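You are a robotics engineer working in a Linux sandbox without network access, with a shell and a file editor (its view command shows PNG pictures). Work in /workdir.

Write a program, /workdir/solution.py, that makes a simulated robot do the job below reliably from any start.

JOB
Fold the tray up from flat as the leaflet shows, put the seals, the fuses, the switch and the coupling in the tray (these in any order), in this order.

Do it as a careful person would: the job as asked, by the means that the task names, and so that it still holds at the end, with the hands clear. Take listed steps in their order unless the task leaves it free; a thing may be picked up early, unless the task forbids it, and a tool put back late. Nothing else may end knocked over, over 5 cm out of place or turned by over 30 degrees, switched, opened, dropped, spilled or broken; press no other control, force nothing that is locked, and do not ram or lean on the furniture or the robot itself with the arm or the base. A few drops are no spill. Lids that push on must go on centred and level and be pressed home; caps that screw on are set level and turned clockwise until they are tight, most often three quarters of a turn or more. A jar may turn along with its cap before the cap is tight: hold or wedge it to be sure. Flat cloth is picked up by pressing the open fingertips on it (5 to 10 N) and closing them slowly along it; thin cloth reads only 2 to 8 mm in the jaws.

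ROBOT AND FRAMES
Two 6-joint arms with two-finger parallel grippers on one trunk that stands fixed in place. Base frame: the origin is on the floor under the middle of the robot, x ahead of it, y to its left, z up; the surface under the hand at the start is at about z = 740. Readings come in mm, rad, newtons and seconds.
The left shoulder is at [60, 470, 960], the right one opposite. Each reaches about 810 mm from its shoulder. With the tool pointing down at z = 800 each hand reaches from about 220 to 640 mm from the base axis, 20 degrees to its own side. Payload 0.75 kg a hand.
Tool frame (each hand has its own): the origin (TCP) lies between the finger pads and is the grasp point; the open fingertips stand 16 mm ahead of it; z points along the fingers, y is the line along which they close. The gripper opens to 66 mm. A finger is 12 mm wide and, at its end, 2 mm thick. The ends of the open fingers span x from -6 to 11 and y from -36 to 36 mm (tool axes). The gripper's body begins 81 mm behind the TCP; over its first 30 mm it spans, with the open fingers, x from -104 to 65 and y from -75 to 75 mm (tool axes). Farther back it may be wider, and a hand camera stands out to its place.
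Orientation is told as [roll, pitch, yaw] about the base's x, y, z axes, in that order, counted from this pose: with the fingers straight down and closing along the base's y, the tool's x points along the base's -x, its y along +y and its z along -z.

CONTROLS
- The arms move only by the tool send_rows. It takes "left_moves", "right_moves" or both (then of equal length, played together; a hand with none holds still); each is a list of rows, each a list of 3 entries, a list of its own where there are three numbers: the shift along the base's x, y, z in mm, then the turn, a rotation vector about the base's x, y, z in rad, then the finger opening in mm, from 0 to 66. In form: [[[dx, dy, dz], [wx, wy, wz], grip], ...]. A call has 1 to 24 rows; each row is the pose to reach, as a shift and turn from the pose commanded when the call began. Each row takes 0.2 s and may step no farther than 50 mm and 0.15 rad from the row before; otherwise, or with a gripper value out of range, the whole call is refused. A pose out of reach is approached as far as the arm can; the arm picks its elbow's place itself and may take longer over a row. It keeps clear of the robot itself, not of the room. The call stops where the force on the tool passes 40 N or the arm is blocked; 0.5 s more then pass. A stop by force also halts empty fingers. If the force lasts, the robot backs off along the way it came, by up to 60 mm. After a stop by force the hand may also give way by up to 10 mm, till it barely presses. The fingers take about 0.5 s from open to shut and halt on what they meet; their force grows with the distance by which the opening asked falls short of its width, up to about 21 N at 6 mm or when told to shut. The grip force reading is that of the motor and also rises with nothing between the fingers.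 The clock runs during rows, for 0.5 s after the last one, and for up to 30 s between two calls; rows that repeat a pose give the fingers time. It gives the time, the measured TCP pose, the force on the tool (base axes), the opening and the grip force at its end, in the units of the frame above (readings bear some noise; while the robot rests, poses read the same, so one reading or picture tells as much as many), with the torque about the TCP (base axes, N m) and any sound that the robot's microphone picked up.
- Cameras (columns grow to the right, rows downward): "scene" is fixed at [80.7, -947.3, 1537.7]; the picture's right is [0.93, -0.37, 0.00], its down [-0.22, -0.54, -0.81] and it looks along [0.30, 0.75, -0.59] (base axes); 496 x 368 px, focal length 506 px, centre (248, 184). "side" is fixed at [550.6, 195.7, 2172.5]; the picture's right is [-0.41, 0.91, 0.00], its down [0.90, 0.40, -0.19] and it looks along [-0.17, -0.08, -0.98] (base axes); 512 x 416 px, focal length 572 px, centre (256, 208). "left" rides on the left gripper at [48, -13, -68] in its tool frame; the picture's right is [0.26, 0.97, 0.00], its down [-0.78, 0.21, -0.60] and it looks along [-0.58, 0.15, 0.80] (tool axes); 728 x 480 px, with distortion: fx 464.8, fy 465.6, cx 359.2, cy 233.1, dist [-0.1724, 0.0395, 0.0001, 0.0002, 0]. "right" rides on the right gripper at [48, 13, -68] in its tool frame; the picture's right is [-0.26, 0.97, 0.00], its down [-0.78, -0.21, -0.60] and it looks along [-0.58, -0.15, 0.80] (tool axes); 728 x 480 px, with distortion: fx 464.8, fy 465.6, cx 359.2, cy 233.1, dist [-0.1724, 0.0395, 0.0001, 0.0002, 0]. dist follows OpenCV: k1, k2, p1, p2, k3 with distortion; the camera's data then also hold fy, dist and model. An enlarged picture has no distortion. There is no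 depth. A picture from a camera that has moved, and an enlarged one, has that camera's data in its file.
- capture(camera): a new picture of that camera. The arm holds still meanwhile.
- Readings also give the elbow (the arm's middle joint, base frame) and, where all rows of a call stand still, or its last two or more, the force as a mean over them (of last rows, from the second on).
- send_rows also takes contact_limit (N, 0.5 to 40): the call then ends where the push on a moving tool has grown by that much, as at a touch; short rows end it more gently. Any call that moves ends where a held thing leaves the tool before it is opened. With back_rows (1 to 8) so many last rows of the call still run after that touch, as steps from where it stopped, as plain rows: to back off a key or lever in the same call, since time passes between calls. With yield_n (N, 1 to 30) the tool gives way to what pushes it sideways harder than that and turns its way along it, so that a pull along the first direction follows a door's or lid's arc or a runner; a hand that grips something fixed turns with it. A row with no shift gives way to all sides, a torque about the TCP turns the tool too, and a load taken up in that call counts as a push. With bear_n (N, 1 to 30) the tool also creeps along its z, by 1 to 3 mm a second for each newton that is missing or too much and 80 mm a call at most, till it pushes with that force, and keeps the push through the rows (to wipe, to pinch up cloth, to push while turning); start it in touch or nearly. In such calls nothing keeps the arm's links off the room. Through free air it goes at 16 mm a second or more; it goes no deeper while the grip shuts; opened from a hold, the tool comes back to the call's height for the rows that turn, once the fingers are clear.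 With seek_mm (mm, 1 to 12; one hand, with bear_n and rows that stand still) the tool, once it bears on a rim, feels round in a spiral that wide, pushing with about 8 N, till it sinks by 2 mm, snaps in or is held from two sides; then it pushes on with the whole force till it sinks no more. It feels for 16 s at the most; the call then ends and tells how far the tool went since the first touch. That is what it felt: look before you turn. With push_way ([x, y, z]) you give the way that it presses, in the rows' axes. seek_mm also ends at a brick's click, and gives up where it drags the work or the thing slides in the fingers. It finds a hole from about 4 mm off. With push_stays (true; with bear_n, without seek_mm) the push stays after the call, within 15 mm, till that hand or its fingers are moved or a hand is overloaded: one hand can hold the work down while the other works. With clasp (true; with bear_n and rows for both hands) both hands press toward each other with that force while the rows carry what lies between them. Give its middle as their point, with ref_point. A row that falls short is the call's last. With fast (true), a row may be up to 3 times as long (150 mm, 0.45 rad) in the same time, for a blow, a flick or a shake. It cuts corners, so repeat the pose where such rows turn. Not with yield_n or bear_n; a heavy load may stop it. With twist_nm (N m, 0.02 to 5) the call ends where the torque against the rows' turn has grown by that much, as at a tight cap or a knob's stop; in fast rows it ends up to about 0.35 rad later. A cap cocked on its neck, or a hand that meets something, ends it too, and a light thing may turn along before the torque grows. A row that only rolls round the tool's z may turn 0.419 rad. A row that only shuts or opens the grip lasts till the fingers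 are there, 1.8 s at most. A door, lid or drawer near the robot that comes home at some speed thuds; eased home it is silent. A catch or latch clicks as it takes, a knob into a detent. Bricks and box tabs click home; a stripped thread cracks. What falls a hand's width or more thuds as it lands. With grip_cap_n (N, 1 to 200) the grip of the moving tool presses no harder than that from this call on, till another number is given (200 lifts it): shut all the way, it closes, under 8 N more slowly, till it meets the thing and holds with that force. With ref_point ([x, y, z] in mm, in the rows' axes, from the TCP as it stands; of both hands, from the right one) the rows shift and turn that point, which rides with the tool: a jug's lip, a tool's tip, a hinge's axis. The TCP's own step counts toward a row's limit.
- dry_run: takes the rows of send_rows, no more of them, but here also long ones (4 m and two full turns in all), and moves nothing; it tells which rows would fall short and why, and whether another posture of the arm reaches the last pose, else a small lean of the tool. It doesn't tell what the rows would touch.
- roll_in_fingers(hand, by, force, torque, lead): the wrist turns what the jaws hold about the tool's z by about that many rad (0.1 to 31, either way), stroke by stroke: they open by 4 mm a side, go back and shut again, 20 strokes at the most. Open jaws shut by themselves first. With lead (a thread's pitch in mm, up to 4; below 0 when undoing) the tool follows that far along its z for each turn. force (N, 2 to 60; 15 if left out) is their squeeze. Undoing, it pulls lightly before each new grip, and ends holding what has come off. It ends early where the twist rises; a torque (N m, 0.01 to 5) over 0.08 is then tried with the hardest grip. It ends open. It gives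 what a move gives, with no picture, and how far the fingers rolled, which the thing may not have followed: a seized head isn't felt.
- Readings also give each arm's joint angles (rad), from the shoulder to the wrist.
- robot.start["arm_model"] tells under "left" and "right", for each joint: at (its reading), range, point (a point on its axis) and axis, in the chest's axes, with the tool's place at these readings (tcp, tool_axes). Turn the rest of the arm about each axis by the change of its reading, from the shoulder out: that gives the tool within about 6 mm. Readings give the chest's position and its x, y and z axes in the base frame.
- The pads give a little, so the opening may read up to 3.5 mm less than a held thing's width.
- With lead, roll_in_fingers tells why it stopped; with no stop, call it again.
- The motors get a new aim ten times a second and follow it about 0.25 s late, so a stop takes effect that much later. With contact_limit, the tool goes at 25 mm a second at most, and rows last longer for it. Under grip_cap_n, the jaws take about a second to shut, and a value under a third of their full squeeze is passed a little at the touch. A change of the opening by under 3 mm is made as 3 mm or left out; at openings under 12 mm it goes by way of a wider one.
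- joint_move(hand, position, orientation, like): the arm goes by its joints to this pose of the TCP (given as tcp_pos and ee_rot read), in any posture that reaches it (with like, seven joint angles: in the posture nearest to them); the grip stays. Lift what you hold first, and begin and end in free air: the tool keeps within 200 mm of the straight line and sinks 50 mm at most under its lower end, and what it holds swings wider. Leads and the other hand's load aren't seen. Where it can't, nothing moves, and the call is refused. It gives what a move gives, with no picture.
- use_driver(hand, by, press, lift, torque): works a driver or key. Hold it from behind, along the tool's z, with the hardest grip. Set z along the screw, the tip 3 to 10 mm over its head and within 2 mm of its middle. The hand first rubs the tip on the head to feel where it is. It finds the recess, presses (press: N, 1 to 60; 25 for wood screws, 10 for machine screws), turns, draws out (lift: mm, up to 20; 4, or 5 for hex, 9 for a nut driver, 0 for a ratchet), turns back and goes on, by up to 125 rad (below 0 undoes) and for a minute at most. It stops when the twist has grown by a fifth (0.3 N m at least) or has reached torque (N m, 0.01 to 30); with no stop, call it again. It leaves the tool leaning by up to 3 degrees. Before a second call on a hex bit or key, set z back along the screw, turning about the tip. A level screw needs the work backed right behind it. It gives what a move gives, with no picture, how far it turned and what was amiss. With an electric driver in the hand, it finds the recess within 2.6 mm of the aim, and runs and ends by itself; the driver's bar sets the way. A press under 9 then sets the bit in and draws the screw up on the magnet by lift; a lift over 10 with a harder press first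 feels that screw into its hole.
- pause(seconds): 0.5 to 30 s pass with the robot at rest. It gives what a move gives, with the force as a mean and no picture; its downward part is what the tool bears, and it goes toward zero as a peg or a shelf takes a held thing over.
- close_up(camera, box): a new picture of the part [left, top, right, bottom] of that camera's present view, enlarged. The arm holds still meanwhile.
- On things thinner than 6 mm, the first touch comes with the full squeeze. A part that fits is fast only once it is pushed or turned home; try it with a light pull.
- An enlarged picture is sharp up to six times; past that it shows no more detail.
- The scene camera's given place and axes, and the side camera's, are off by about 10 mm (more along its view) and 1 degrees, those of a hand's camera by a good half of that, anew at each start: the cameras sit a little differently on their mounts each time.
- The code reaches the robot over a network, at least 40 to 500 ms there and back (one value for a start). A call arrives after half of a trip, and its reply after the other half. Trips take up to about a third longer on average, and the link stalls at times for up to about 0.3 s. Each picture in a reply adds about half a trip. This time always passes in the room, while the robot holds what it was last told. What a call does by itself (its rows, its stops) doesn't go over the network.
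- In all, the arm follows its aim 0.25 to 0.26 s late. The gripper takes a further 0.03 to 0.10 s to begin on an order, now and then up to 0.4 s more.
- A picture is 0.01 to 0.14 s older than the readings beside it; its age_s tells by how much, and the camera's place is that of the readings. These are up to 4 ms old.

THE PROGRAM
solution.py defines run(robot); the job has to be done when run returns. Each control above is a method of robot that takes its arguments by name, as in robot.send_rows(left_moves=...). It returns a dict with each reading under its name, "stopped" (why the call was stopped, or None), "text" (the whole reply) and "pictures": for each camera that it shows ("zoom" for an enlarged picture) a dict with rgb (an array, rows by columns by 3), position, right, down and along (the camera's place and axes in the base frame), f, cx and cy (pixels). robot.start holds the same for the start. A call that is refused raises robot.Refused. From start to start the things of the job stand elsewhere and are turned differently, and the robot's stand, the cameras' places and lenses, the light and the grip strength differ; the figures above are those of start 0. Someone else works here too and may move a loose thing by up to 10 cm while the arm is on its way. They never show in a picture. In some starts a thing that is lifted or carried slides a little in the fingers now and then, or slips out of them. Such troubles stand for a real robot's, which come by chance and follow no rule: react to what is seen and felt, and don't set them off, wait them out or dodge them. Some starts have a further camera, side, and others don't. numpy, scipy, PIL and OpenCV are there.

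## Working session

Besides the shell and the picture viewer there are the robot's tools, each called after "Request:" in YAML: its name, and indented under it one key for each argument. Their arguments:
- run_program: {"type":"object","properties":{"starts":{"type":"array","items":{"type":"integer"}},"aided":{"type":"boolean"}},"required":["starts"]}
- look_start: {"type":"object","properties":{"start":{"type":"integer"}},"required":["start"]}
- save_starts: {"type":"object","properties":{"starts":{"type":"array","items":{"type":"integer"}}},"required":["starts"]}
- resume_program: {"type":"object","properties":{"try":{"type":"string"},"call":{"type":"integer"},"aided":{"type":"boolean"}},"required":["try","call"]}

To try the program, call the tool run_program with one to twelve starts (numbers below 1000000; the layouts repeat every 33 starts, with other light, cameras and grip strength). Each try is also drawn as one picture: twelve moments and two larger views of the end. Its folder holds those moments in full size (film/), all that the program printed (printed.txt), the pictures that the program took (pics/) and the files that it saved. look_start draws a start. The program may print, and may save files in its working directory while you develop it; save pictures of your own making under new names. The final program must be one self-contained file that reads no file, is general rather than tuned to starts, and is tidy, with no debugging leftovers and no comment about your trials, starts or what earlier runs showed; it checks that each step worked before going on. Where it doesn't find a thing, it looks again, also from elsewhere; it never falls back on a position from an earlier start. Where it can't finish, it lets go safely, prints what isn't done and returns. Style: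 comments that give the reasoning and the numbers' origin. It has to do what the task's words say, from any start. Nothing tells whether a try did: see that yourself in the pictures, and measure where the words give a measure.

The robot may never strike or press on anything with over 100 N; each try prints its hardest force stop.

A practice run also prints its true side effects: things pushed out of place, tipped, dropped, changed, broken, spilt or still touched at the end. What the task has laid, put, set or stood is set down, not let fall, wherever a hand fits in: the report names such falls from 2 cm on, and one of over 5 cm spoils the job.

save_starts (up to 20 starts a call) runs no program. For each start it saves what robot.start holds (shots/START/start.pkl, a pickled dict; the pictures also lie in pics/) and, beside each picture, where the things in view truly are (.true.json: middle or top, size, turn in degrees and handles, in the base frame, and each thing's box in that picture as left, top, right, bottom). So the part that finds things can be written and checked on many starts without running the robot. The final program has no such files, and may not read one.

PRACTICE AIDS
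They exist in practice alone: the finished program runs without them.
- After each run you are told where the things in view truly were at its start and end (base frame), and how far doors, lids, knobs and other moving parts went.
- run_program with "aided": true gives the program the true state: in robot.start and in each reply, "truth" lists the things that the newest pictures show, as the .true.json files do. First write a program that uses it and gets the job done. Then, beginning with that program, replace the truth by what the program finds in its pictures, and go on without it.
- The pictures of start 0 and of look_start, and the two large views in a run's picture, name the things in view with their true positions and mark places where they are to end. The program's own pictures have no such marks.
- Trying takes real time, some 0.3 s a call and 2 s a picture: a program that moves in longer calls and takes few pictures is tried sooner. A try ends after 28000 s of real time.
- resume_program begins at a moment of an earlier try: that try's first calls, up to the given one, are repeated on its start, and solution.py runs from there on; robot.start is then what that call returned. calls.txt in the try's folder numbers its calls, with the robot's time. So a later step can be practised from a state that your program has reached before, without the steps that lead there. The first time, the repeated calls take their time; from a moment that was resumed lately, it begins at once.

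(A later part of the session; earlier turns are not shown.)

```bash
cd /workdir; cat src/65_plan.py src/70_parts.py src/80_job.py src/90_run.py
```

```text
# ---------------------------------------------------------------- what to fold next

# Degrees from which a panel counts as started (a finger gets at it), as standing, as turned in.
STARTED, STANDING, TURNED = 7.0, 79.0, 62.0


class Step:
    """A planned step: its strokes, their score, and the tray that it should leave behind."""

    def __init__(self, name, work, choice, after):
        self.name, self.work, (self.score, self.strokes), self.after = name, work, choice, after

    def do(self, rig):
        self.work(self.strokes[0], rig, *self.strokes[1:])


def best(steps):
    return max(steps, key=lambda step: step.score, default=Step("go on", None, (-np.inf, None), None))


def stands(tray, side):
    """Turning the ears in lets a wall sink back a little; the end walls set that right."""
    return tray.angle("wall", side) > (65 if max(tray.angle("ear", side, end) for end in SIGNS) > 45 else STANDING)


def floor_holds(arm, tray, x, ys, card):
    return holds(arm, tray, [(x, y * arm.side) for y in ys], card)


def handles(arm, tray, motion, sides=SIGNS):
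    """Grips on the standing walls, or else on the ears that are started."""
    walls = [side for side in sides if stands(tray, side)]
    ears = [side for side in sides if tray.angle("wall", side) < STARTED < tray.angle("ear", side, arm.side)]
    return ([grip for side in walls for grip in wall_grips(arm, tray, side, motion)]
            or [grip for side in ears for grip in ear_grips(arm, tray, side, motion)])


def plan_slide(rig, tray, place):
    after = Frame(*place.numbers, tray.folds)
    # A blank that is held by an ear is lifted there, so that the fingertips don't scrape along the bench.
    lift = 1 if any(stands(tray, side) for side in SIGNS) else 14
    return best(Step("slide the tray within reach", drag, rig.choose(handles(arm, tray, dragging(tray, after, lift))), after)
                for arm in rig.arms)


def plan_wall_tip(rig, tray, side):
    wall, steps = ("wall", side), []
    motion = tipping(tray, wall, 52)
    for arm in rig.arms:
        grips, other = handles(arm, tray, motion, [-side]), rig.other(arm)
        if grips:
            pins = floor_holds(other, tray, 88 * side, (-10, 20, 50, 80), tipped_points(tray, wall, motion))
            steps.append(Step("lift a long wall", tip_up, rig.choose(grips, pins), tray.folded({wall: 22})))
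    return best(steps)


def plan_wall_push(rig, tray, side):
    wall, bend = ("wall", side), 160
    card = tray.card_points([{wall: a} for a in (90, 125, bend)])
    # On the way up the ears drag on the bench and are bent outward.
    after = tray.folded({wall: 88, **{("ear", side, end): -36 for end in SIGNS}})
    return best(Step("stand a long wall up", PushWall.work,
                     rig.choose(wall_pushes(arm, tray, side, bend), floor_holds(rig.other(arm), tray, -12 * side, (10, 30, 50), card)), after)
                for arm in rig.arms)


def plan_ear_turn(rig, tray, arm, side):
    pins = floor_holds(rig.other(arm), tray, 0, (10, 40, 70), tray.card_points())
    return Step("turn an ear in", turn_ear, rig.choose(ear_turns(arm, tray, side, 153), pins), tray.folded({("ear", side, arm.side): 80}))


def plan_end(rig, tray, arm):
    end, other = arm.side, rig.other(arm)
    outer = "outer", end
    if tray.angle(*outer) < STARTED:
        motion = tipping(tray, outer, 38)
        pins = floor_holds(arm, tray, 0, [135], tipped_points(tray, outer, motion))
        return Step("lift an end wall", tip_up, rig.choose(handles(other, tray, motion), pins), tray.folded({outer: 16}))
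    after = tray.folded(end_folds(end, HOME))
    return Step("roll an end wall over the ears", RollEnd.work,
                rig.choose(end_rolls(arm, tray), floor_holds(other, tray, 0, (10, 40, 60), tray.card_points())), after)


def near(tray, place):
    return norm(tray.origin - place.origin) < 22 and abs(tray.yaw - place.yaw) < rad(7)


def plan_first_wall(rig, tray, place):
    """While the blank is flat, only a started ear gives a hold: to slide it to its place, and to tip it."""
    def by_ear(tray):
        if near(tray, place):
            return best(plan_wall_tip(rig, tray, side) for side in SIGNS)
        return plan_slide(rig, tray, place)
    direct = by_ear(tray)
    if direct.strokes:
        return direct
    starts = []
    for arm, side in itertools.product(rig.arms, SIGNS):
        if tray.angle("ear", side, arm.side) < STARTED:
            step = Step("lift an ear", StartEar.work, rig.choose(ear_starts(arm, tray, side)), tray.folded({("ear", side, arm.side): 12}))
            if step.strokes:
                step.score = min(step.score, by_ear(step.after).score)
                starts.append(step)
    return best([direct] + [step for step in starts if step.score > -np.inf])


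def plan_fold(rig, tray, place):
    """The next step in the leaflet's order: long walls, ears, end walls. None when the tray is done."""
    walls = [side for side in SIGNS if not stands(tray, side)]
    lifted = [side for side in walls if tray.angle("wall", side) > STARTED]
    arms = [arm for arm in rig.arms if not tray.shut(arm.side) or tray.angle("top", arm.side) < HOME - 4]
    ears = [(arm, side) for arm in arms for side in SIGNS if tray.angle("ear", side, arm.side) < TURNED]
    if len(walls) == 2 and not lifted:
        return plan_first_wall(rig, tray, place)
    if not (walls or arms):
        return None

    def plan(tray):
        if walls:
            return plan_wall_push(rig, tray, lifted[0]) if lifted else plan_wall_tip(rig, tray, walls[0])
        return plan_ear_turn(rig, tray, *ears[0]) if ears else plan_end(rig, tray, arms[0])
    step = plan(tray)
    # A tray that has strayed is slid back if the step has much more room there.
    if step.score < 0 and plan(Frame(*place.numbers, tray.folds)).score > step.score + 12:
        return best([step, plan_slide(rig, tray, place)])
    return step


def forecast(rig, tray, place):
    """All the steps that fold the tray if each goes as planned, up to one that can't be done."""
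    steps = []
    while tray and len(steps) < 20:
        step = plan_fold(rig, tray, place)
        steps += [step] if step else []
        tray = step.after if step and step.strokes else None
    return steps
# ---------------------------------------------------------------- moving the parts

# Places in the tray (which is 130 by 200 mm inside), each part lying across it. They leave 15 mm for a finger
# between two parts, and 30 mm at the ends, where the finger has grown thick by the height of the wall.
PLACES = {"seals": (3, 45), "switch": (3, -7), "fuses": (25, -54), "coupling": (-29, -54)}


class Carry(Stroke):
    """The jaws take a part across its width, and set it down with its middle at `spot`, turned by `spin`."""

    SQUEEZE = 9.0  # N: ten times a part's weight, and light enough for a carton
    touches = False

    def __init__(self, arm, part, yaw, lean, play, spot, spin, height, card):
        self.arm, self.part, self.spot, self.spin = arm, part, spot, spin
        pads = rot_z(part.yaw) @ vec(part.grip, 0, max(part.height - 11, 11))
        R = rot_z(yaw) @ rot_y(lean) @ FINGERS_DOWN
        self.pick = Pose(part.base + pads, R, part.width + play, (4, 0, -4))
        self.place = Pose(spot + rot_z(spin) @ pads, rot_z(spin) @ R, part.width + 6, self.pick.at)
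        self.way = []
        for t in np.linspace(0, 1, 6):
            point = self.pick.point + t * (self.place.point - self.pick.point)
            self.way.append(Pose((*point[:2], TABLE + height + pads[2]), rot_z(t * spin) @ R, part.width, self.pick.at))
        self.keys = [aimed_at(part.base + part.height / 2 * UP, R, 125), self.pick] + self.way + [self.place]
        self.card = [card] * len(self.keys)
        self.cost = 25 * abs(lean) + abs(spin) + (20 - play) / 3

    def holds(self):
        return self.part.width - 5 < self.arm.gap < self.part.width + 3

    def work(self, rig):
        """Returns whether the part was set down at its spot."""
        arm, part = self.arm, self.part
        rig.move({arm: [self.way[0].but(gap=self.pick.gap), self.pick.but(24 * UP)]})
        rig.settle(arm, 1.0)
        rig.move({arm: self.pick.but(8 * UP)}, 6)
        if arm.where(self.pick.at)[2] < arm.goal.point[2] + 3.5:   # else a finger has come down on something
            rig.move({arm: self.pick}, 4)
            rig.move({arm: [self.pick.but(gap=0)] * 7}, grip_cap_n=self.SQUEEZE)
        if not self.holds():
            rig.move({arm: [arm.goal.but(gap=self.pick.gap)] * 3 + [self.way[0].but(gap=self.pick.gap)]}, 15)
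            return False
        try:
            rig.move({arm: [pose.but(gap=0) for pose in [self.pick.but(10 * UP)] + self.way]}, 16)
            rig.move({arm: self.place.but(34 * UP, 0)}, 12)
            rig.settle(arm, 1.0, axes=(0, 1))
            rig.move({arm: [self.place.but(6 * UP, 0), self.place.but(gap=0), self.place.but(gap=0, push=-3 * UP)]}, 5)
        except Failed:
            if self.holds():   # not to be let fall
                rig.shift(arm, (self.pick.point[2] - 5 - arm.where(self.pick.at)[2]) * UP, 0, contact_limit=12)
            raise
        held = self.holds()
        rig.move({arm: [self.place] * 3 + [self.place.but(30 * UP)]}, 8)
        rig.move({arm: self.way[-1].but(25 * UP, self.place.gap)})
        if held:
            part.base, part.yaw = self.spot, part.yaw + self.spin
        return held


def carries(arm, part, spot, goal, height, card):
    """Ways to bring a part to a spot so that it lies at the yaw `goal`, either way round, its underside `height` over the bench on the way."""
    options = []
    for yaw in part.grip_yaws():
        least = wrap(goal - yaw, np.pi)
        options += [Carry(arm, part, yaw, lean, play, spot, spin, height, card) for spin in (least, least - np.sign(least) * np.pi)
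                    for lean in (0, 0.25, -0.25, 0.5, -0.5) for play in (20, 8)]
    return options
# ---------------------------------------------------------------- the job

class Job:
    def __init__(self, robot):
        self.rig = Rig(robot)
        self.tray = None    # as last seen
        self.place = None   # where it is to be folded
        self.bench = None   # spots where a part can be set aside
        self.parts = [Switch("switch"), Seals("seals"), Fuses("fuses"), Coupling("coupling")]
        self.packed = []
        self.clicked = dict.fromkeys(SIGNS, 0)   # for each end: 1 once it has clicked, and 1/3 for each silent try
        self.folded = False

    # ---- finding things

    def overview(self, again=False):
        rig, views = self.rig, []
        for poses in zip(*(survey_poses(arm, again) for arm in rig.arms)):
            rig.glide(dict(zip(rig.arms, poses)))
            views += [rig.look(arm) for arm in rig.arms]
        rig.glide({arm: survey_poses(arm)[0] for arm in rig.arms})
        rig.glide({arm: rest_pose(arm) for arm in rig.arms})
        return views

    def calibrate_on(self, blank):
        """Returns whether all pictures agree. The left hand has a second turn, which shows if the blank was moved meanwhile."""
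        rig, sightings = self.rig, []
        poses = {arm: iter(calibration_poses(arm, blank)) for arm in rig.arms}
        for arm, wanted in ((rig.left, 3), (rig.right, 8), (rig.left, 10)):
            while len(sightings) < wanted and (pose := next(poses[arm], None)):
                if rig.clearance(arm, pose) > 25:
                    rig.glide({arm: pose})
                    sighting = Sighting(rig.look(arm), blank)
                    sightings += [sighting] if sighting.miss < 0.45 else []
            rig.glide({arm: rest_pose(arm)})
        if min(sum(s.view.arm is arm for s in sightings) for arm in rig.arms) < 3:
            return False
        self.tray, miss = calibrate(rig.arms, sightings, blank)
        for arm in rig.arms:
            rig.resync(arm, arm.aim, 66)
        return miss < 5

    def survey(self):
        """Find the blank, calibrate both arms on it, and then place the leaflet and the parts."""
        rig = self.rig
        for arm in rig.arms:
            rig.jump(arm, survey_poses(arm)[0])
        for attempt in range(4):
            views = self.overview(attempt % 2)
            blank = slide_to_fit(views, Frame(400, 0, 0), 220, range(-88, 89, 4))
            rig.room.leaflet = find_leaflet(views)
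            if card_share(views, blank) > 0.65 and self.calibrate_on(blank):
                break
            for arm in rig.arms:
                arm.errors = np.zeros(18)
                rig.resync(arm, arm.aim, 66)
        else:
            raise Failed("the cameras don't find the blank")
        views = [View(view.data, view.arm, view.q) for view in views]
        rig.room.leaflet, self.bench = find_leaflet(views), bare_bench(views)
        if not all([part.find(views, self.tray, 4) for part in self.parts]):
            views = self.overview(again=True)
            for part in self.parts:
                if part.base is None:
                    part.find(views, self.tray, 6)
        # Both arms have most room 370 to 400 mm ahead, and the bench is sure to reach as near as the blank now lies.
        x = np.clip(self.tray.origin[0], 370, 400)
        self.place = max((Frame(x + dx, 0, 0) for dx in (0, 12, -12, 24)),
                         key=lambda place: sum(step.score for step in forecast(rig, self.tray, place)))

    def watch(self):
        """A picture of the tray from each of its ends."""
        rig = self.rig
        rig.rest()
        rig.glide({arm: max(watching_poses(arm, self.tray), key=lambda pose: min(rig.clearance(arm, pose), 25)) for arm in rig.arms})
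        views = [rig.look(arm) for arm in rig.arms]
        rig.glide({arm: rest_pose(arm) for arm in rig.arms})
        return views

    def observe(self, *expected):
        """See where the tray is, how it is folded, and whether a part near it has moved."""
        guesses = [*expected, self.tray]
        self.tray = guesses[0]
        for attempt in range(4):
            views, aimed = self.watch(), self.tray
            self.tray, share = track(views, guesses)
            if share < (0.45 if self.folded else 0.8):   # parts in the tray hide up to 4/10 of its card
                self.tray = slide_to_fit(self.overview(attempt % 2), guesses[0], 260, range(-60, 61, 4))
            elif norm(self.tray.origin - aimed.origin) < 60:
                break
            guesses = [Frame(*self.tray.numbers, guess.folds) for guess in guesses]
        else:
            raise Failed("the tray isn't in sight")
        # Whether the tabs are home hardly shows, but it is heard.
        for end in SIGNS:
            if self.tray.shut(end):
                self.tray = self.tray.folded(end_folds(end, HOME if self.clicked[end] > 0.9 else CAUGHT))
            else:
                self.clicked[end] = 0
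        for part in self.parts:
            part.find(views, self.tray, 1.5)
        self.note_room()
        return views

    def note_room(self, but=None):
        room = self.rig.room
        room.parts = [part for part in self.parts if part.base is not None and part is not but]
        room.card = np.vstack([self.tray.card_points(), np.zeros(3)])

    def search(self, part):
        self.rig.rest()
        if not any(part.find(self.overview(again), self.tray, 6) for again in (False, True)):
            raise Failed(f"no picture shows the {part.name}")
        return True

    # ---- moving parts

    def move_part(self, part, spots, yaw, height):
        """Bring a part to the first of these spots that a hand can serve. Returns whether it got there."""
        rig, seen = self.rig, False
        for _ in range(6):
            self.note_room(but=part)
            for spot in spots:
                _, strokes = max((rig.choose(carries(arm, part, spot, yaw, height, rig.room.card)) for arm in rig.arms),
                                 key=lambda choice: choice[0])
                if strokes:
                    break
            else:
                raise Failed(f"neither hand gets at the {part.name}")
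            carry, was = strokes[0], part.base
            rig.rest([rig.other(carry.arm)])
            if norm(carry.arm.goal.tip - carry.keys[0].tip) > 15 or not np.allclose(carry.arm.goal.R, carry.keys[0].R, atol=0.15):
                rig.travel(carry.arm, carry.keys[0])
            if seen:
                return carry.work(rig)
            if part.find([rig.look(carry.arm)], self.tray, 3.5):
                seen = norm(part.base - was) < 15
            else:
                self.search(part)
        return False

    def clear_way(self):
        """Set aside one part that lies where the tray or a hand is going to pass. Returns whether there was one."""
        rig, tray = self.rig, self.tray
        rig.room.parts = []
        steps = [step for step in forecast(rig, tray, self.place) if step.strokes]
        if not steps:
            return False
        blank = np.vstack([rim * scale for rim in RIMS.values() for scale in (1, 0.5)])
        card = np.vstack([tray.moved(*t * (steps[-1].after.numbers - tray.numbers)).at(blank) for t in np.linspace(0, 1, 6)])
        hands = [stroke.balls for step in steps for stroke in step.strokes]
        middles = np.vstack([card] + [balls[0] for balls in hands])
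        radii = np.concatenate([np.full(len(card), 12.0)] + [balls[1] for balls in hands])
        known = [part for part in self.parts if part.base is not None]
        for part in sorted(known, key=lambda part: -abs(part.base[1])):
            if (part.distance(middles) - radii).min() < 6:
                spots = [spot for spot in self.bench if spot[1] * part.base[1] > 0
                         and (norm(middles - spot - 15 * UP, axis=1) - radii).min() > part.length / 2 + 45
                         and all(other.distance(spot) > part.length / 2 + 40 for other in known if other is not part)]
                self.move_part(part, sorted(spots, key=lambda spot: norm(spot - part.base))[:24:3], 0, 45)
                rig.rest()
                return True
        return False

    def attempt(self, what, work):
        """Do some work; if it is cut short, get the hands clear. Returns what the work returns, else None."""
        try:
            return work()
        except Failed as trouble:
            print(f"While trying to {what}: {trouble}")
            self.rig.withdraw()

    # ---- the two halves of the job

    def fold_further(self):
        """Make room for the next step, do it, and see what came of it."""
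        rig, before = self.rig, self.tray
        for _ in range(8):
            if self.attempt("make room", self.clear_way) is False:
                break
        self.note_room()
        step = plan_fold(rig, before, self.place)
        if step is None:
            self.folded = True
            return
        if not step.strokes or rig.doubt > 5:
            raise Failed(f"found no way to {step.name}")
        clicks = rig.clicks
        self.attempt(step.name, lambda: step.do(rig))
        rig.room.card = np.vstack([rig.room.card, step.after.card_points()])
        if step.work is RollEnd.work:
            self.clicked[step.strokes[0].arm.side] += 1 if rig.clicks > clicks else 1 / 3
        self.observe(step.after)
        rig.doubt = 0 if self.tray.distance(step.after) < self.tray.distance(before) else rig.doubt + 1

    def pack(self, part):
        """Put a part in the tray, and see that it and the others lie in there."""
        def work():
            if part.base is None:
                self.search(part)
            return self.move_part(part, [self.tray.at(*PLACES[part.name], CARD)], self.tray.yaw, 72)
        set_down = self.attempt(f"pack the {part.name}", work)
        views = self.observe()
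        # The walls hide some of a part, so that its outline fits less well than on the bench.
        if set_down and (part.find(views, self.tray, 6) or self.attempt("check the tray", lambda: self.search(part))):
            self.packed.append(part)
        self.packed = [other for other in self.packed if inside(self.tray, other.base)]
        self.rig.doubt = 0 if part in self.packed else self.rig.doubt + 1

    def do(self):
        self.survey()
        for _ in range(45):   # fourteen steps if all goes well
            if not self.folded:
                self.fold_further()
        if not self.folded:
            raise Failed("the folds don't hold")
        for _ in range(6):
            for part in self.parts:
                if part not in self.packed:
                    self.pack(part)

    def undone(self):
        return ["fold the tray"] * (not self.folded) + [f"put the {part.name} in the tray" for part in self.parts if part not in self.packed]


def run(robot):
    job = Job(robot)
    try:
        job.do()
    except Failed as trouble:
        print("Can't go on:", trouble)
        with contextlib.suppress(Failed):
            job.rig.withdraw()
    print("Not done: " + "; ".join(job.undone()) if job.undone() else "The tray is folded, and the four parts lie in it.")
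```

```bash
cd /workdir; cat src/40_vision.py src/45_things.py src/50_survey.py
```

```text
# ---------------------------------------------------------------- pictures

def bench_colour(rgb):
    """The bench is the coolest of the large bright things in a picture from high up."""
    pixels = rgb[::4, ::4].reshape(-1, 3)
    light = pixels.mean(1)
    pixels = pixels[light > 0.6 * np.percentile(light, 80)]
    warmth = (pixels[:, 0] - pixels[:, 2]) / pixels.sum(1)
    low, high = np.percentile(warmth, (8, 25))
    return np.median(pixels[(warmth >= low) & (warmth <= high)], 0)


def grown(mask, size):
    return cv2.dilate(mask.astype(np.uint8), np.ones((size, size)))


class View:
    """A hand camera's picture, balanced so that the bench is grey. The camera's place follows from
    the arm's calibration."""

    def __init__(self, picture, arm, q):
        self.data, self.arm, self.q = picture, arm, q
        p, R = arm.forward(self.q)
        axes = Rotation.from_matrix(np.column_stack([picture[k] for k in ("right", "down", "along")])).as_matrix()
        self.mount = R.T @ (picture["position"] - p) - TIP * UP, R.T @ axes
        self.place, self.axes = self.pose_with(arm.errors)

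        rgb = cv2.GaussianBlur(picture["rgb"].astype(np.float32), (0, 0), 0.7)
        if arm.white is None:
            arm.white = bench_colour(rgb)
        rgb /= arm.white
        self.rgb = rgb / np.percentile(rgb.mean(-1)[::4, ::4], 80).astype(np.float32)
        self.light = self.rgb.mean(-1)
        red, green, blue = self.rgb.transpose(2, 0, 1)
        # Red less blue is high on the card's face, and low on the bench and on the card's dark cut edges.
        self.brown = red - blue
        self.warmth = self.brown / (self.light + 0.05)
        # Card in the shade looks warmer than card in the light, and the black hands look a little warm too.
        self.card = (self.warmth > np.interp(self.light, (0.3, 0.6), (0.6, 0.33))) & (green - blue > 0.2 * self.brown)
        dark = ((self.light < 0.42) & ~self.card & (np.ptp(self.rgb, axis=-1) < 0.2)).astype(np.uint8)
        self.hidden = grown(cv2.morphologyEx(dark, cv2.MORPH_OPEN, np.ones((15, 15))), 11) > 0

    def free(self):
        return (~self.hidden).astype(np.float32)

    def slopes(self):
        """How fast, per pixel to the right and downward, the red changes for its size."""
        red = np.log(cv2.GaussianBlur(self.rgb[..., 0] + np.maximum(self.brown, 0), (0, 0), 1.3) + 0.15)
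        return np.gradient(red)[::-1]

    def card_map(self):
        return self.sample(self.votes(self.card), self.pixels(BENCH_MAP))

    def pose_with(self, errors):
        tip, R = self.arm.true_tool(self.q, errors)
        return tip + R @ (self.mount[0] + errors[6:9]), R @ turn(errors[9:12]) @ self.mount[1]

    def pixels(self, points, pose=None):
        """Pixels of points in the base frame (far off the picture for those behind the camera)."""
        d, (place, axes) = self.data, pose or (self.place, self.axes)
        c = (points - place) @ axes
        depth = np.maximum(c[..., 2], 1e-3)
        x, y = c[..., 0] / depth, c[..., 1] / depth
        k, r = d["dist"], np.minimum(x * x + y * y, 1.6)
        f = 1 + k[0] * r + k[1] * r * r + k[4] * r ** 3
        x, y = x * f + 2 * k[2] * x * y + k[3] * (r + 2 * x * x), y * f + k[2] * (r + 2 * y * y) + 2 * k[3] * x * y
        return np.stack([d["cx"] + d["f"] * x, d["cy"] + d["fy"] * y], -1)

    def on_plane(self, pixels, z):
        d = self.data
        K = np.array([[d["f"], 0, d["cx"]], [0, d["fy"], d["cy"]], [0, 0, 1]])
        xy = cv2.undistortPoints(np.asarray(pixels, float).reshape(-1, 1, 2), K, vec(*d["dist"]))[:, 0]
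        rays = np.c_[xy, np.ones(len(xy))] @ self.axes.T
        return self.place + rays * ((z - self.place[2]) / np.minimum(rays[:, 2:], -1e-3))

    def shadow(self, points, z):
        """Where the lines of sight through these points meet a level plane."""
        return self.place[:2] + (points - self.place)[..., :2] * (self.place[2] - z) / np.maximum(self.place[2] - points[..., 2:], 1)

    def sample(self, image, pixels, outside=0.0):
        """The image's values at these pixels."""
        return map_coordinates(image, [pixels[..., 1] - 0.5, pixels[..., 0] - 0.5], np.float32, order=1, cval=outside)

    def votes(self, mask):
        """1 where the mask holds, -1 where it doesn't, 0 where a hand is in the way."""
        return np.where(self.hidden, 0, 2 * mask.astype(np.float32) - 1)


# ---------------------------------------------------------------- the tray in pictures

CELL = 3.0
BENCH_MAP = np.stack(np.meshgrid(np.arange(60, 840, CELL), np.arange(-600, 600, CELL), TABLE + CARD, indexing="ij"), -1)[:, :, 0]


def silhouette(view, tray):
    """The cells of the bench's map that the tray covers as seen from this camera."""
    mask = np.zeros(BENCH_MAP.shape[:2], np.float32)
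    for name, corners in SHAPES.items():
        cells = (view.shadow(tray.on(name, np.c_[corners, np.full(len(corners), CARD / 2)]), TABLE + CARD) - BENCH_MAP[0, 0, :2]) / CELL
        cv2.fillConvexPoly(mask, np.round(cells[:, ::-1] * 16).astype(np.int32), 1, shift=4)
    return mask


def card_share(views, tray):
    """The share of the tray's area, as far as it is in sight, that looks like card."""
    seen = np.concatenate([view.card_map[silhouette(view, tray) > 0] for view in views])
    return (seen > 0).sum() / max((seen != 0).sum(), 500)


def slide_to_fit(views, tray, reach, turns):
    """Slide the tray by up to `reach` mm and turn it by each of these degrees till it covers most of what
    looks like card and least of what doesn't."""
    n = int(reach / CELL)
    padded = [np.pad(view.card_map, n) for view in views]
    best = -np.inf, None
    for angle in turns:
        turned = tray.moved(0, 0, rad(angle))
        scores = sum(cv2.matchTemplate(m, silhouette(view, turned), cv2.TM_CCORR) for view, m in zip(views, padded))
        if scores.max() > best[0]:
            best = scores.max(), turned.moved(*CELL * (vec(*np.unravel_index(scores.argmax(), scores.shape)) - n), 0)
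    return best[1]


def outline_of(corners, slot=False):
    """Points 3 mm apart along a panel's sides, each with the way out of the card."""
    rows = []
    for a, b in zip(corners, np.roll(corners, -1, 0)):
        out = unit([b[1] - a[1], a[0] - b[0]])
        out *= np.sign(out @ (a - corners.mean(0))) * (-1 if slot else 1)
        rows += [(*(a + (b - a) * t), 0, *out, 0) for t in np.arange(1.5, norm(b - a) - 1, 3) / norm(b - a)]
    return np.array(rows)


def cut_edges(name):
    """A panel's outline less its creases."""
    rows = outline_of(SHAPES[name])
    for other, (parent, crease, out) in CREASES.items():
        if name in (other, parent):
            rows = rows[abs((rows[:, :3] - crease) @ out) > 0.6]
    if name and name[0] == "inner":   # the tabs are left out
        rows = rows[(abs(rows[:, 1]) < INNER_EDGE - 1) | (abs(abs(rows[:, 0]) - 35) > 14)]
    return rows


SLOTS = np.vstack([outline_of(vec((21.1, 99.7), (21.1, 104.4), (48.7, 104.4), (48.7, 99.7)) * mirror, True)
                   for mirror in itertools.product(SIGNS, SIGNS)])
BLANK_EDGES = np.vstack([cut_edges(name) for name in CREASES] + [SLOTS]) + (0, 0, CARD, 0, 0, 0)
# Slots and slits are too fine and too close to other edges to be searched for from afar.
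BLANK_FINE = (abs(BLANK_EDGES[:, 0]) < 72) & (abs(BLANK_EDGES[:, 1]) < 170)


def nearest_falls(view, points, outs, alongs, reach, pose=None):
    """Search across edges, `reach` pixels either way, for where the card's colour falls off most.
    Returns the pixels found, the normals there, and the size of the fall (0 where hidden)."""
    uv, out, along = (view.pixels(points + d, pose) for d in (0, outs, alongs))
    normals = (along - uv)[:, ::-1] * (1, -1)
    normals *= (np.sign((normals * (out - uv)).sum(1)) / (norm(normals, axis=1) + 1e-9))[:, None]
    steps = np.arange(-reach - 1, reach + 1.01, 0.5)
    profile = view.sample(view.brown, uv[:, None] + steps[:, None] * normals[:, None], np.nan)
    fall, steps = np.nan_to_num(profile[:, :-4] - profile[:, 4:]), steps[2:-2]
    i, rows = np.clip(fall.argmax(1), 1, len(steps) - 2), np.arange(len(uv))
    a, b, c = fall[rows, i - 1], fall[rows, i], fall[rows, i + 1]
    found = uv + (steps[i] + 0.5 * np.clip((a - c) / np.minimum(a - 2 * b + c, -1e-6) / 2, -1, 1))[:, None] * normals
    return found, normals, np.where(view.sample(view.free, found) < 0.99, 0, b)


FALL = 0.1  # a fifth of the lit card's red less blue


# ---------------------------------------------------------------- calibration

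# What the task says of the errors: joints some degrees, camera mounts about 6 mm and 0.6 degrees.
ERROR_SIZES = vec(0.02, 0.01, 0.01, 0.05, 0.03, 0.03, 6, 6, 6, 0.012, 0.012, 0.012, 1.5, 1.5, 1.5, 0.003, 0.003, 0.003)


class Sighting:
    """A camera's pose against the flat blank, and the open fingertips in the same picture."""

    def __init__(self, view, tray):
        self.view, self.miss = view, np.inf
        tray = slide_to_fit([view], tray, 70, range(-12, 13, 3))
        x = np.zeros(6)

        def pose(x):
            return view.place + x[:3], turn(x[3:]) @ view.axes
        for reach in (30, 20, 12, 6, 3, 2):
            edges = BLANK_EDGES[~BLANK_FINE] if reach > 10 else BLANK_EDGES
            points, outs = tray.at(edges[:, :3]), tray.way(edges[:, 3:])
            found, normals, fall = nearest_falls(view, points, outs, np.cross(UP, outs), reach, pose(x))
            points, found, normals = (a[fall > FALL] for a in (points, found, normals))
            if len(points) < 25:
                return
            prior = max(1, reach / 4) / vec(20, 20, 20, 0.08, 0.08, 0.08)
            fit = least_squares(lambda x: np.r_[((view.pixels(points, pose(x)) - found) * normals).sum(1), x * prior], x,
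                                loss="cauchy", f_scale=max(0.4, reach / 6), x_scale=[1, 1, 1, 0.005, 0.005, 0.005])
            x = fit.x
        # The camera's pose in the tray's frame, and a weight that tells how well each part of it is known.
        self.place, self.axes = tray.local(pose(x)[0]), tray.R.T @ pose(x)[1]
        J = fit.jac[:-6] @ np.kron(np.eye(2), tray.R)
        floor = np.diag(vec(0.3, 0.3, 0.3, 0.0015, 0.0015, 0.0015) ** 2)
        self.weight = np.linalg.cholesky(np.linalg.inv(np.linalg.inv(J.T @ J + np.diag(prior ** 2) / 100) + floor)).T
        self.miss = np.median(abs(fit.fun[:-6]))
        self.tips = [self.fingertip(side) for side in SIGNS]

    def tip_pixels(self, side, errors):
        corners = vec((-1.1, 33, 0), (9.1, 33, 0), (9.1, 35, 0)) * (1, side, 1)
        return self.view.pixels(corners, (self.view.mount[0] + errors[6:9], turn(errors[9:12]) @ self.view.mount[1]))

    def fingertip(self, side):
        """Five directions round a fingertip in the picture, and how far the finger reaches in each."""
        a, b, _ = self.tip_pixels(side, np.zeros(18))
        along = unit(b - a)
        across = -side * vec(along[1], -along[0]) * np.sign(along[1])
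        ways = np.array([np.cos(t) * across + np.sin(t) * along for t in rad(vec(75, 45, 15, -8, -22))])
        dark = cv2.morphologyEx((self.view.light < 0.48).astype(np.uint8), cv2.MORPH_OPEN, np.ones((3, 3)))
        labels = cv2.connectedComponents(dark)[1]
        half = np.array_split(labels, 2, axis=1)[side > 0]
        pixels = np.argwhere(labels == np.bincount(half[half > 0], minlength=1).argmax())[:, ::-1] + 0.5
        pixels = pixels[norm(pixels - (a + b) / 2, axis=1) < 110]
        return ways, (pixels @ ways.T).max(0, initial=-1e3)

    def tip_misses(self, errors):
        return np.concatenate([(self.tip_pixels(side, errors) @ ways.T).max(0) - reach
                               for side, (ways, reach) in zip(SIGNS, self.tips)])

    def pose_miss(self, tray, errors):
        place, axes = self.view.pose_with(errors)
        return self.weight @ np.r_[tray.local(place) - self.place, rotvec(tray.R.T @ axes @ self.axes.T)]


def calibrate(arms, sightings, tray):
    """Fit both arms' errors and the blank's place to the sightings. Returns that place, and the
    worst sighting's miss in units of what it should be."""
    def state(x):
        return tray.moved(*x[:3] * (10, 10, 0.05)), dict(zip(arms, x[3:].reshape(2, 18) * ERROR_SIZES))

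    def misses(x):
        frame, errors = state(x)
        tips = [np.median([s.tip_misses(errors[arm]) for s in sightings if s.view.arm is arm], 0) / 0.6 for arm in arms]
        return np.concatenate([s.pose_miss(frame, errors[s.view.arm]) for s in sightings] + tips + [x[:3] / 3, x[3:]])
    fit = least_squares(misses, np.zeros(39), loss="soft_l1", f_scale=2)
    frame, errors = state(fit.x)
    for arm in arms:
        arm.errors = errors[arm]
    return frame, np.sqrt((fit.fun[:6 * len(sightings)].reshape(-1, 6) ** 2).mean(1)).max()
# ---------------------------------------------------------------- the leaflet and the parts

def sheet_axes(yaw):
    """Along the lower edge, up the sheet and out of it, for an A3 leaflet that leans back by 30 degrees."""
    return rot_z(yaw) @ np.column_stack([(0, -1, 0), (0.5, 0, 0.866), (-0.866, 0, 0.5)])


def find_leaflet(views):
    """Paper is a little warmer than the bench. Find the place at which points on the sheet's lower
    part look like paper, and points round it like bench."""
    inside = [(u, v, 0) for u in np.linspace(-202, 202, 13) for v in (10, 45, 110)] + [(u * 202, v, 0) for u in SIGNS for v in (25, 75, 150)]
    beside = [(u * w, v, 0) for u in SIGNS for w in (218, 240) for v in (25, 75, 110, 150)]
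    before = [(u, -0.5 * d, 0.866 * d) for u in np.linspace(-200, 200, 13) for d in (8, 22)]
    points, signs = vec(*inside, *beside, *before), np.r_[[1] * len(inside), [-1] * len(beside + before)]
    votes = [cv2.blur(view.votes(cv2.blur(view.warmth, (5, 5)) > 0.08) * ~view.card, (5, 5)) for view in views]
    best = vec(620, 0, 0)
    for spans, steps in (((170, 330, 0.8), (14, 30, 0.08)), ((15, 30, 0.08), (3, 5, 0.016))):
        xs, ys, yaws = (middle + np.arange(-span, span + step / 2, step) for middle, span, step in zip(best, spans, steps))
        places = np.array([(x, y, TABLE + 2) for x in xs for y in ys])
        scores = np.array([sum(view.sample(vote, view.pixels(places[:, None] + points @ sheet_axes(yaw).T)) for view, vote in zip(views, votes)) * signs
                           for yaw in yaws])
        i, j = np.unravel_index(np.clip(scores, -2, 2).sum(-1).argmax(), scores.shape[:2])
        best = vec(*places[j, :2], yaws[i])
    return places[j], sheet_axes(yaws[i])


def inside(tray, point):
    return (abs(tray.local(point)[:2]) < (HALF_WIDTH, HALF_LENGTH)).all()


class Part:
    """A part that lies on the bench or in the tray. `body` is the length, width and height of its coloured box."""

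    channel, RATIO, body, length = None, None, None, None
    grip = 0.0  # where along it the jaws take it

    def __init__(self, name):
        self.name, self.base, self.yaw = name, None, 0.0   # base: the middle of its underside

    @property
    def width(self):
        return self.body[1]

    @property
    def height(self):
        return self.body[2]

    def distance(self, points):
        p = (points - self.base - self.height / 2 * UP) @ rot_z(self.yaw)
        return norm(np.maximum(abs(p) - vec(self.length, self.width, self.height) / 2, 0), axis=-1)

    def grip_yaws(self):
        return self.yaw, self.yaw + np.pi

    def find(self, views, tray, within):
        """Take the best sighting in the arms' reach, if it fits `within` so many mm, as the part's place. Returns whether there was one."""
        seen = [(miss, vec(*middle, floor), yaw) for floor in (TABLE, TABLE + CARD) for view in views
                for miss, middle, yaw in self.sightings(view, floor) if miss < within and 170 < middle[0] < 760 and abs(middle[1]) < 600
                and inside(tray, vec(*middle, floor)) == (floor > TABLE)]
        if seen:
            _, self.base, self.yaw = min(seen, key=lambda s: s[0])
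        return bool(seen)

    def corners(self, x, y, yaw, floor):
        return vec(x, y, floor) + vec(*itertools.product((-0.5, 0.5), (-0.5, 0.5), (0, 1))) * self.body @ rot_z(yaw).T

    def sightings(self, view, floor):
        """For each blob of the part's colour: how badly (mm) the box's outline fits it, and the box's place."""
        own, others = view.rgb[..., self.channel], np.delete(view.rgb, self.channel, -1).max(-1)
        mask = cv2.morphologyEx((own > self.RATIO * others + 0.03).astype(np.uint8), cv2.MORPH_OPEN, np.ones((2, 2)))
        count, labels, stats, _ = cv2.connectedComponentsWithStats(grown(mask, 7))
        ways = np.array([(np.cos(a), np.sin(a)) for a in np.arange(24) * np.pi / 12])
        z = floor + self.height / 2
        for label in range(1, count):
            if stats[label, 4] < 300:
                continue
            hull = cv2.convexHull(np.argwhere((labels == label) & (mask > 0))[:, ::-1].astype(np.int32))[:, 0] + 0.5
            outline = view.on_plane(hull, z)[:, :2]
            reach, middle = (outline @ ways.T).max(0), (outline.min(0) + outline.max(0)) / 2
            if np.ptp(outline, axis=0).max() < 2.5 * self.body[0]:
                fit = min((least_squares(lambda x: (view.shadow(self.corners(*x, floor), z) @ ways.T).max(0) - reach, (*middle, yaw),
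                                         x_scale=(1, 1, 0.03)) for yaw in (0, 1, 2)), key=lambda fit: fit.cost)
                yield (np.sqrt(np.mean(fit.fun ** 2)), *self.whole(view, fit.x[:2], fit.x[2], floor))

    def whole(self, view, middle, yaw, floor):
        return middle, yaw


class Seals(Part):
    channel, RATIO, body, length = 2, 1.3, vec(70, 45, 22), 70


class Fuses(Part):
    channel, RATIO, body, length = 1, 1.25, vec(55, 34, 20), 55


class Switch(Part):
    channel, RATIO, body, length = 0, 2.0, vec(45, 28, 22.5), 73
    grip = -10.0

    def whole(self, view, middle, yaw, floor):
        """The black head and its plunger stand out at one end of the red body."""
        def light(yaw):
            spots = vec(*middle, floor) + vec(*itertools.product((26, 29, 32), (-6, 0, 6), (12, 18))) @ rot_z(yaw).T
            return view.sample(view.rgb[..., 0], view.pixels(spots), 0.6).mean()
        yaw = min((yaw, yaw + np.pi), key=light)
        return middle + rot_z(yaw)[:2, 0] * (self.length - self.body[0]) / 2, yaw


class Coupling(Part):
    """As grey as the bench, but with a dark bore in its top and an orange spider that shows at its side."""

    body, length = vec(34, 34, 30), 34

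    def grip_yaws(self):
        return np.arange(8) * np.pi / 4

    def sightings(self, view, floor):
        red, green, blue = view.rgb.transpose(2, 0, 1)
        orange = np.argwhere((red > 1.55 * green + 0.02) & (green > 1.35 * blue) & (red > 0.3))[:, ::-1] + 0.5
        if not len(orange):
            return
        spider = view.on_plane(orange, floor + 15)[:, :2]
        around = cv2.morphologyEx(view.light, cv2.MORPH_CLOSE, np.ones((41, 41)))
        count, labels, stats, middles = cv2.connectedComponentsWithStats((view.light < 0.45 * around).astype(np.uint8))
        ring = np.array([(np.cos(a), np.sin(a), 0) for a in np.arange(16) * np.pi / 8])
        for label in np.flatnonzero((stats[:, 4] > 12) & (stats[:, 4] < 1500)):
            middle = view.on_plane(middles[label] + 0.5, floor + self.height)[0]
            bore, face = (view.sample(view.light, view.pixels(middle + np.vstack([r * ring for r in radii]))) for radii in ((1, 3), (8, 11, 14)))
            near = (norm(spider - middle[:2], axis=1) < 26).sum()
            if near >= 3 and bore.max() < 0.7 * face.min():
                yield 10 * face.std() / face.mean() + 2 * bore.mean() / face.mean(), middle[:2], 0.0


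def bare_bench(views):
    """Spots within easy reach round which the bench is bare for 75 mm in the pictures that show them."""
    votes = 0
    for view in views:
        grey = (np.ptp(view.rgb, axis=-1) < 0.2 * view.light) & (view.light > 0.45)
        votes = votes + view.sample(view.votes(grey), view.pixels(BENCH_MAP))
    clear = cv2.distanceTransform(cv2.medianBlur((votes > 0).astype(np.uint8), 5), cv2.DIST_L2, 3) * CELL
    spots = BENCH_MAP[::5, ::5][clear[::5, ::5] > 65] - CARD * UP
    return spots[(spots[:, 0] > 270) & (spots[:, 0] < 540) & (abs(spots[:, 1]) < 520)]
# ---------------------------------------------------------------- looking

def looking(azimuth, tilt, roll=0.0):
    """Tool axes with the fingers tilted toward an azimuth. At no roll the camera looks that way too,
    36 degrees higher than the fingers."""
    return rot_z(azimuth) @ rot_y(-tilt) @ FINGERS_DOWN @ rot_z(roll)


def aimed_at(point, R, height):
    """The pose, this high over the bench, from which a point lies in the clear upper half of the picture."""
    sight = R @ vec(-0.4, 0, 0.92)
    eye = point - sight * (TABLE + height + 84 * -R[2, 2] - point[2]) / -sight[2]
    return Pose(eye - R @ vec(48, 0, -84), R, 66)


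def survey_poses(arm, again=False):
    """From over the leaflet's top, four pictures cover all that an arm reaches; a second round is taken from elsewhere."""
    s = arm.side
    spots = ((240, 460, -0.4), (240, 250, 0), (240, 460, -1.6), (460, 460, -2.0))
    if again:
        spots = ((300, 380, 0.3), (330, 200, -0.3), (330, 260, -1.3), (480, 330, -1.5))
    return [Pose((x, y * s, 1040), looking(azimuth * s, -0.15), 66) for x, y, azimuth in spots]


def watching_poses(arm, tray):
    """Poses over the tray's end from which all of it shows between the open fingers; the best one first."""
    poses = []
    for back, height in ((0, 230), (40, 250), (80, 290), (120, 300)):
        spot = tray.at(0, 218 * arm.side, height)
        spot[0] = np.clip(spot[0], 280, 430) - back
        spot[1] = arm.side * max(arm.side * spot[1], 40)
        way = tray.origin - spot
        poses.append(Pose(spot, looking(np.arctan2(way[1], way[0]), -0.1), 66))
    return poses


def calibration_poses(arm, tray):
    """Poses over the blank's near end, with the wrist turned and bent in many ways."""
    s, poses = arm.side, []
    for azimuth, tilt, roll, height in ((1.0, 0.1, 0.6, 150), (1.5, 0.45, 0, 110), (0.3, 0.3, -0.8, 130), (1.0, 0.5, 0, 90),
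                                        (1.2, 0, -0.4, 120), (1.9, 0.1, 0.3, 100), (0.7, 0.35, 0.9, 110), (1.3, 0.3, 0, 160)):
        R = looking(-azimuth * s, tilt, roll * s)
        sight = R @ vec(-0.3, 0, 0.95)
        point = tray.at(0, 110 * s, 0) + sight * height / sight[2]
        poses.append(Pose((max(point[0], 290), *point[1:]), R, 66))
    return poses
```

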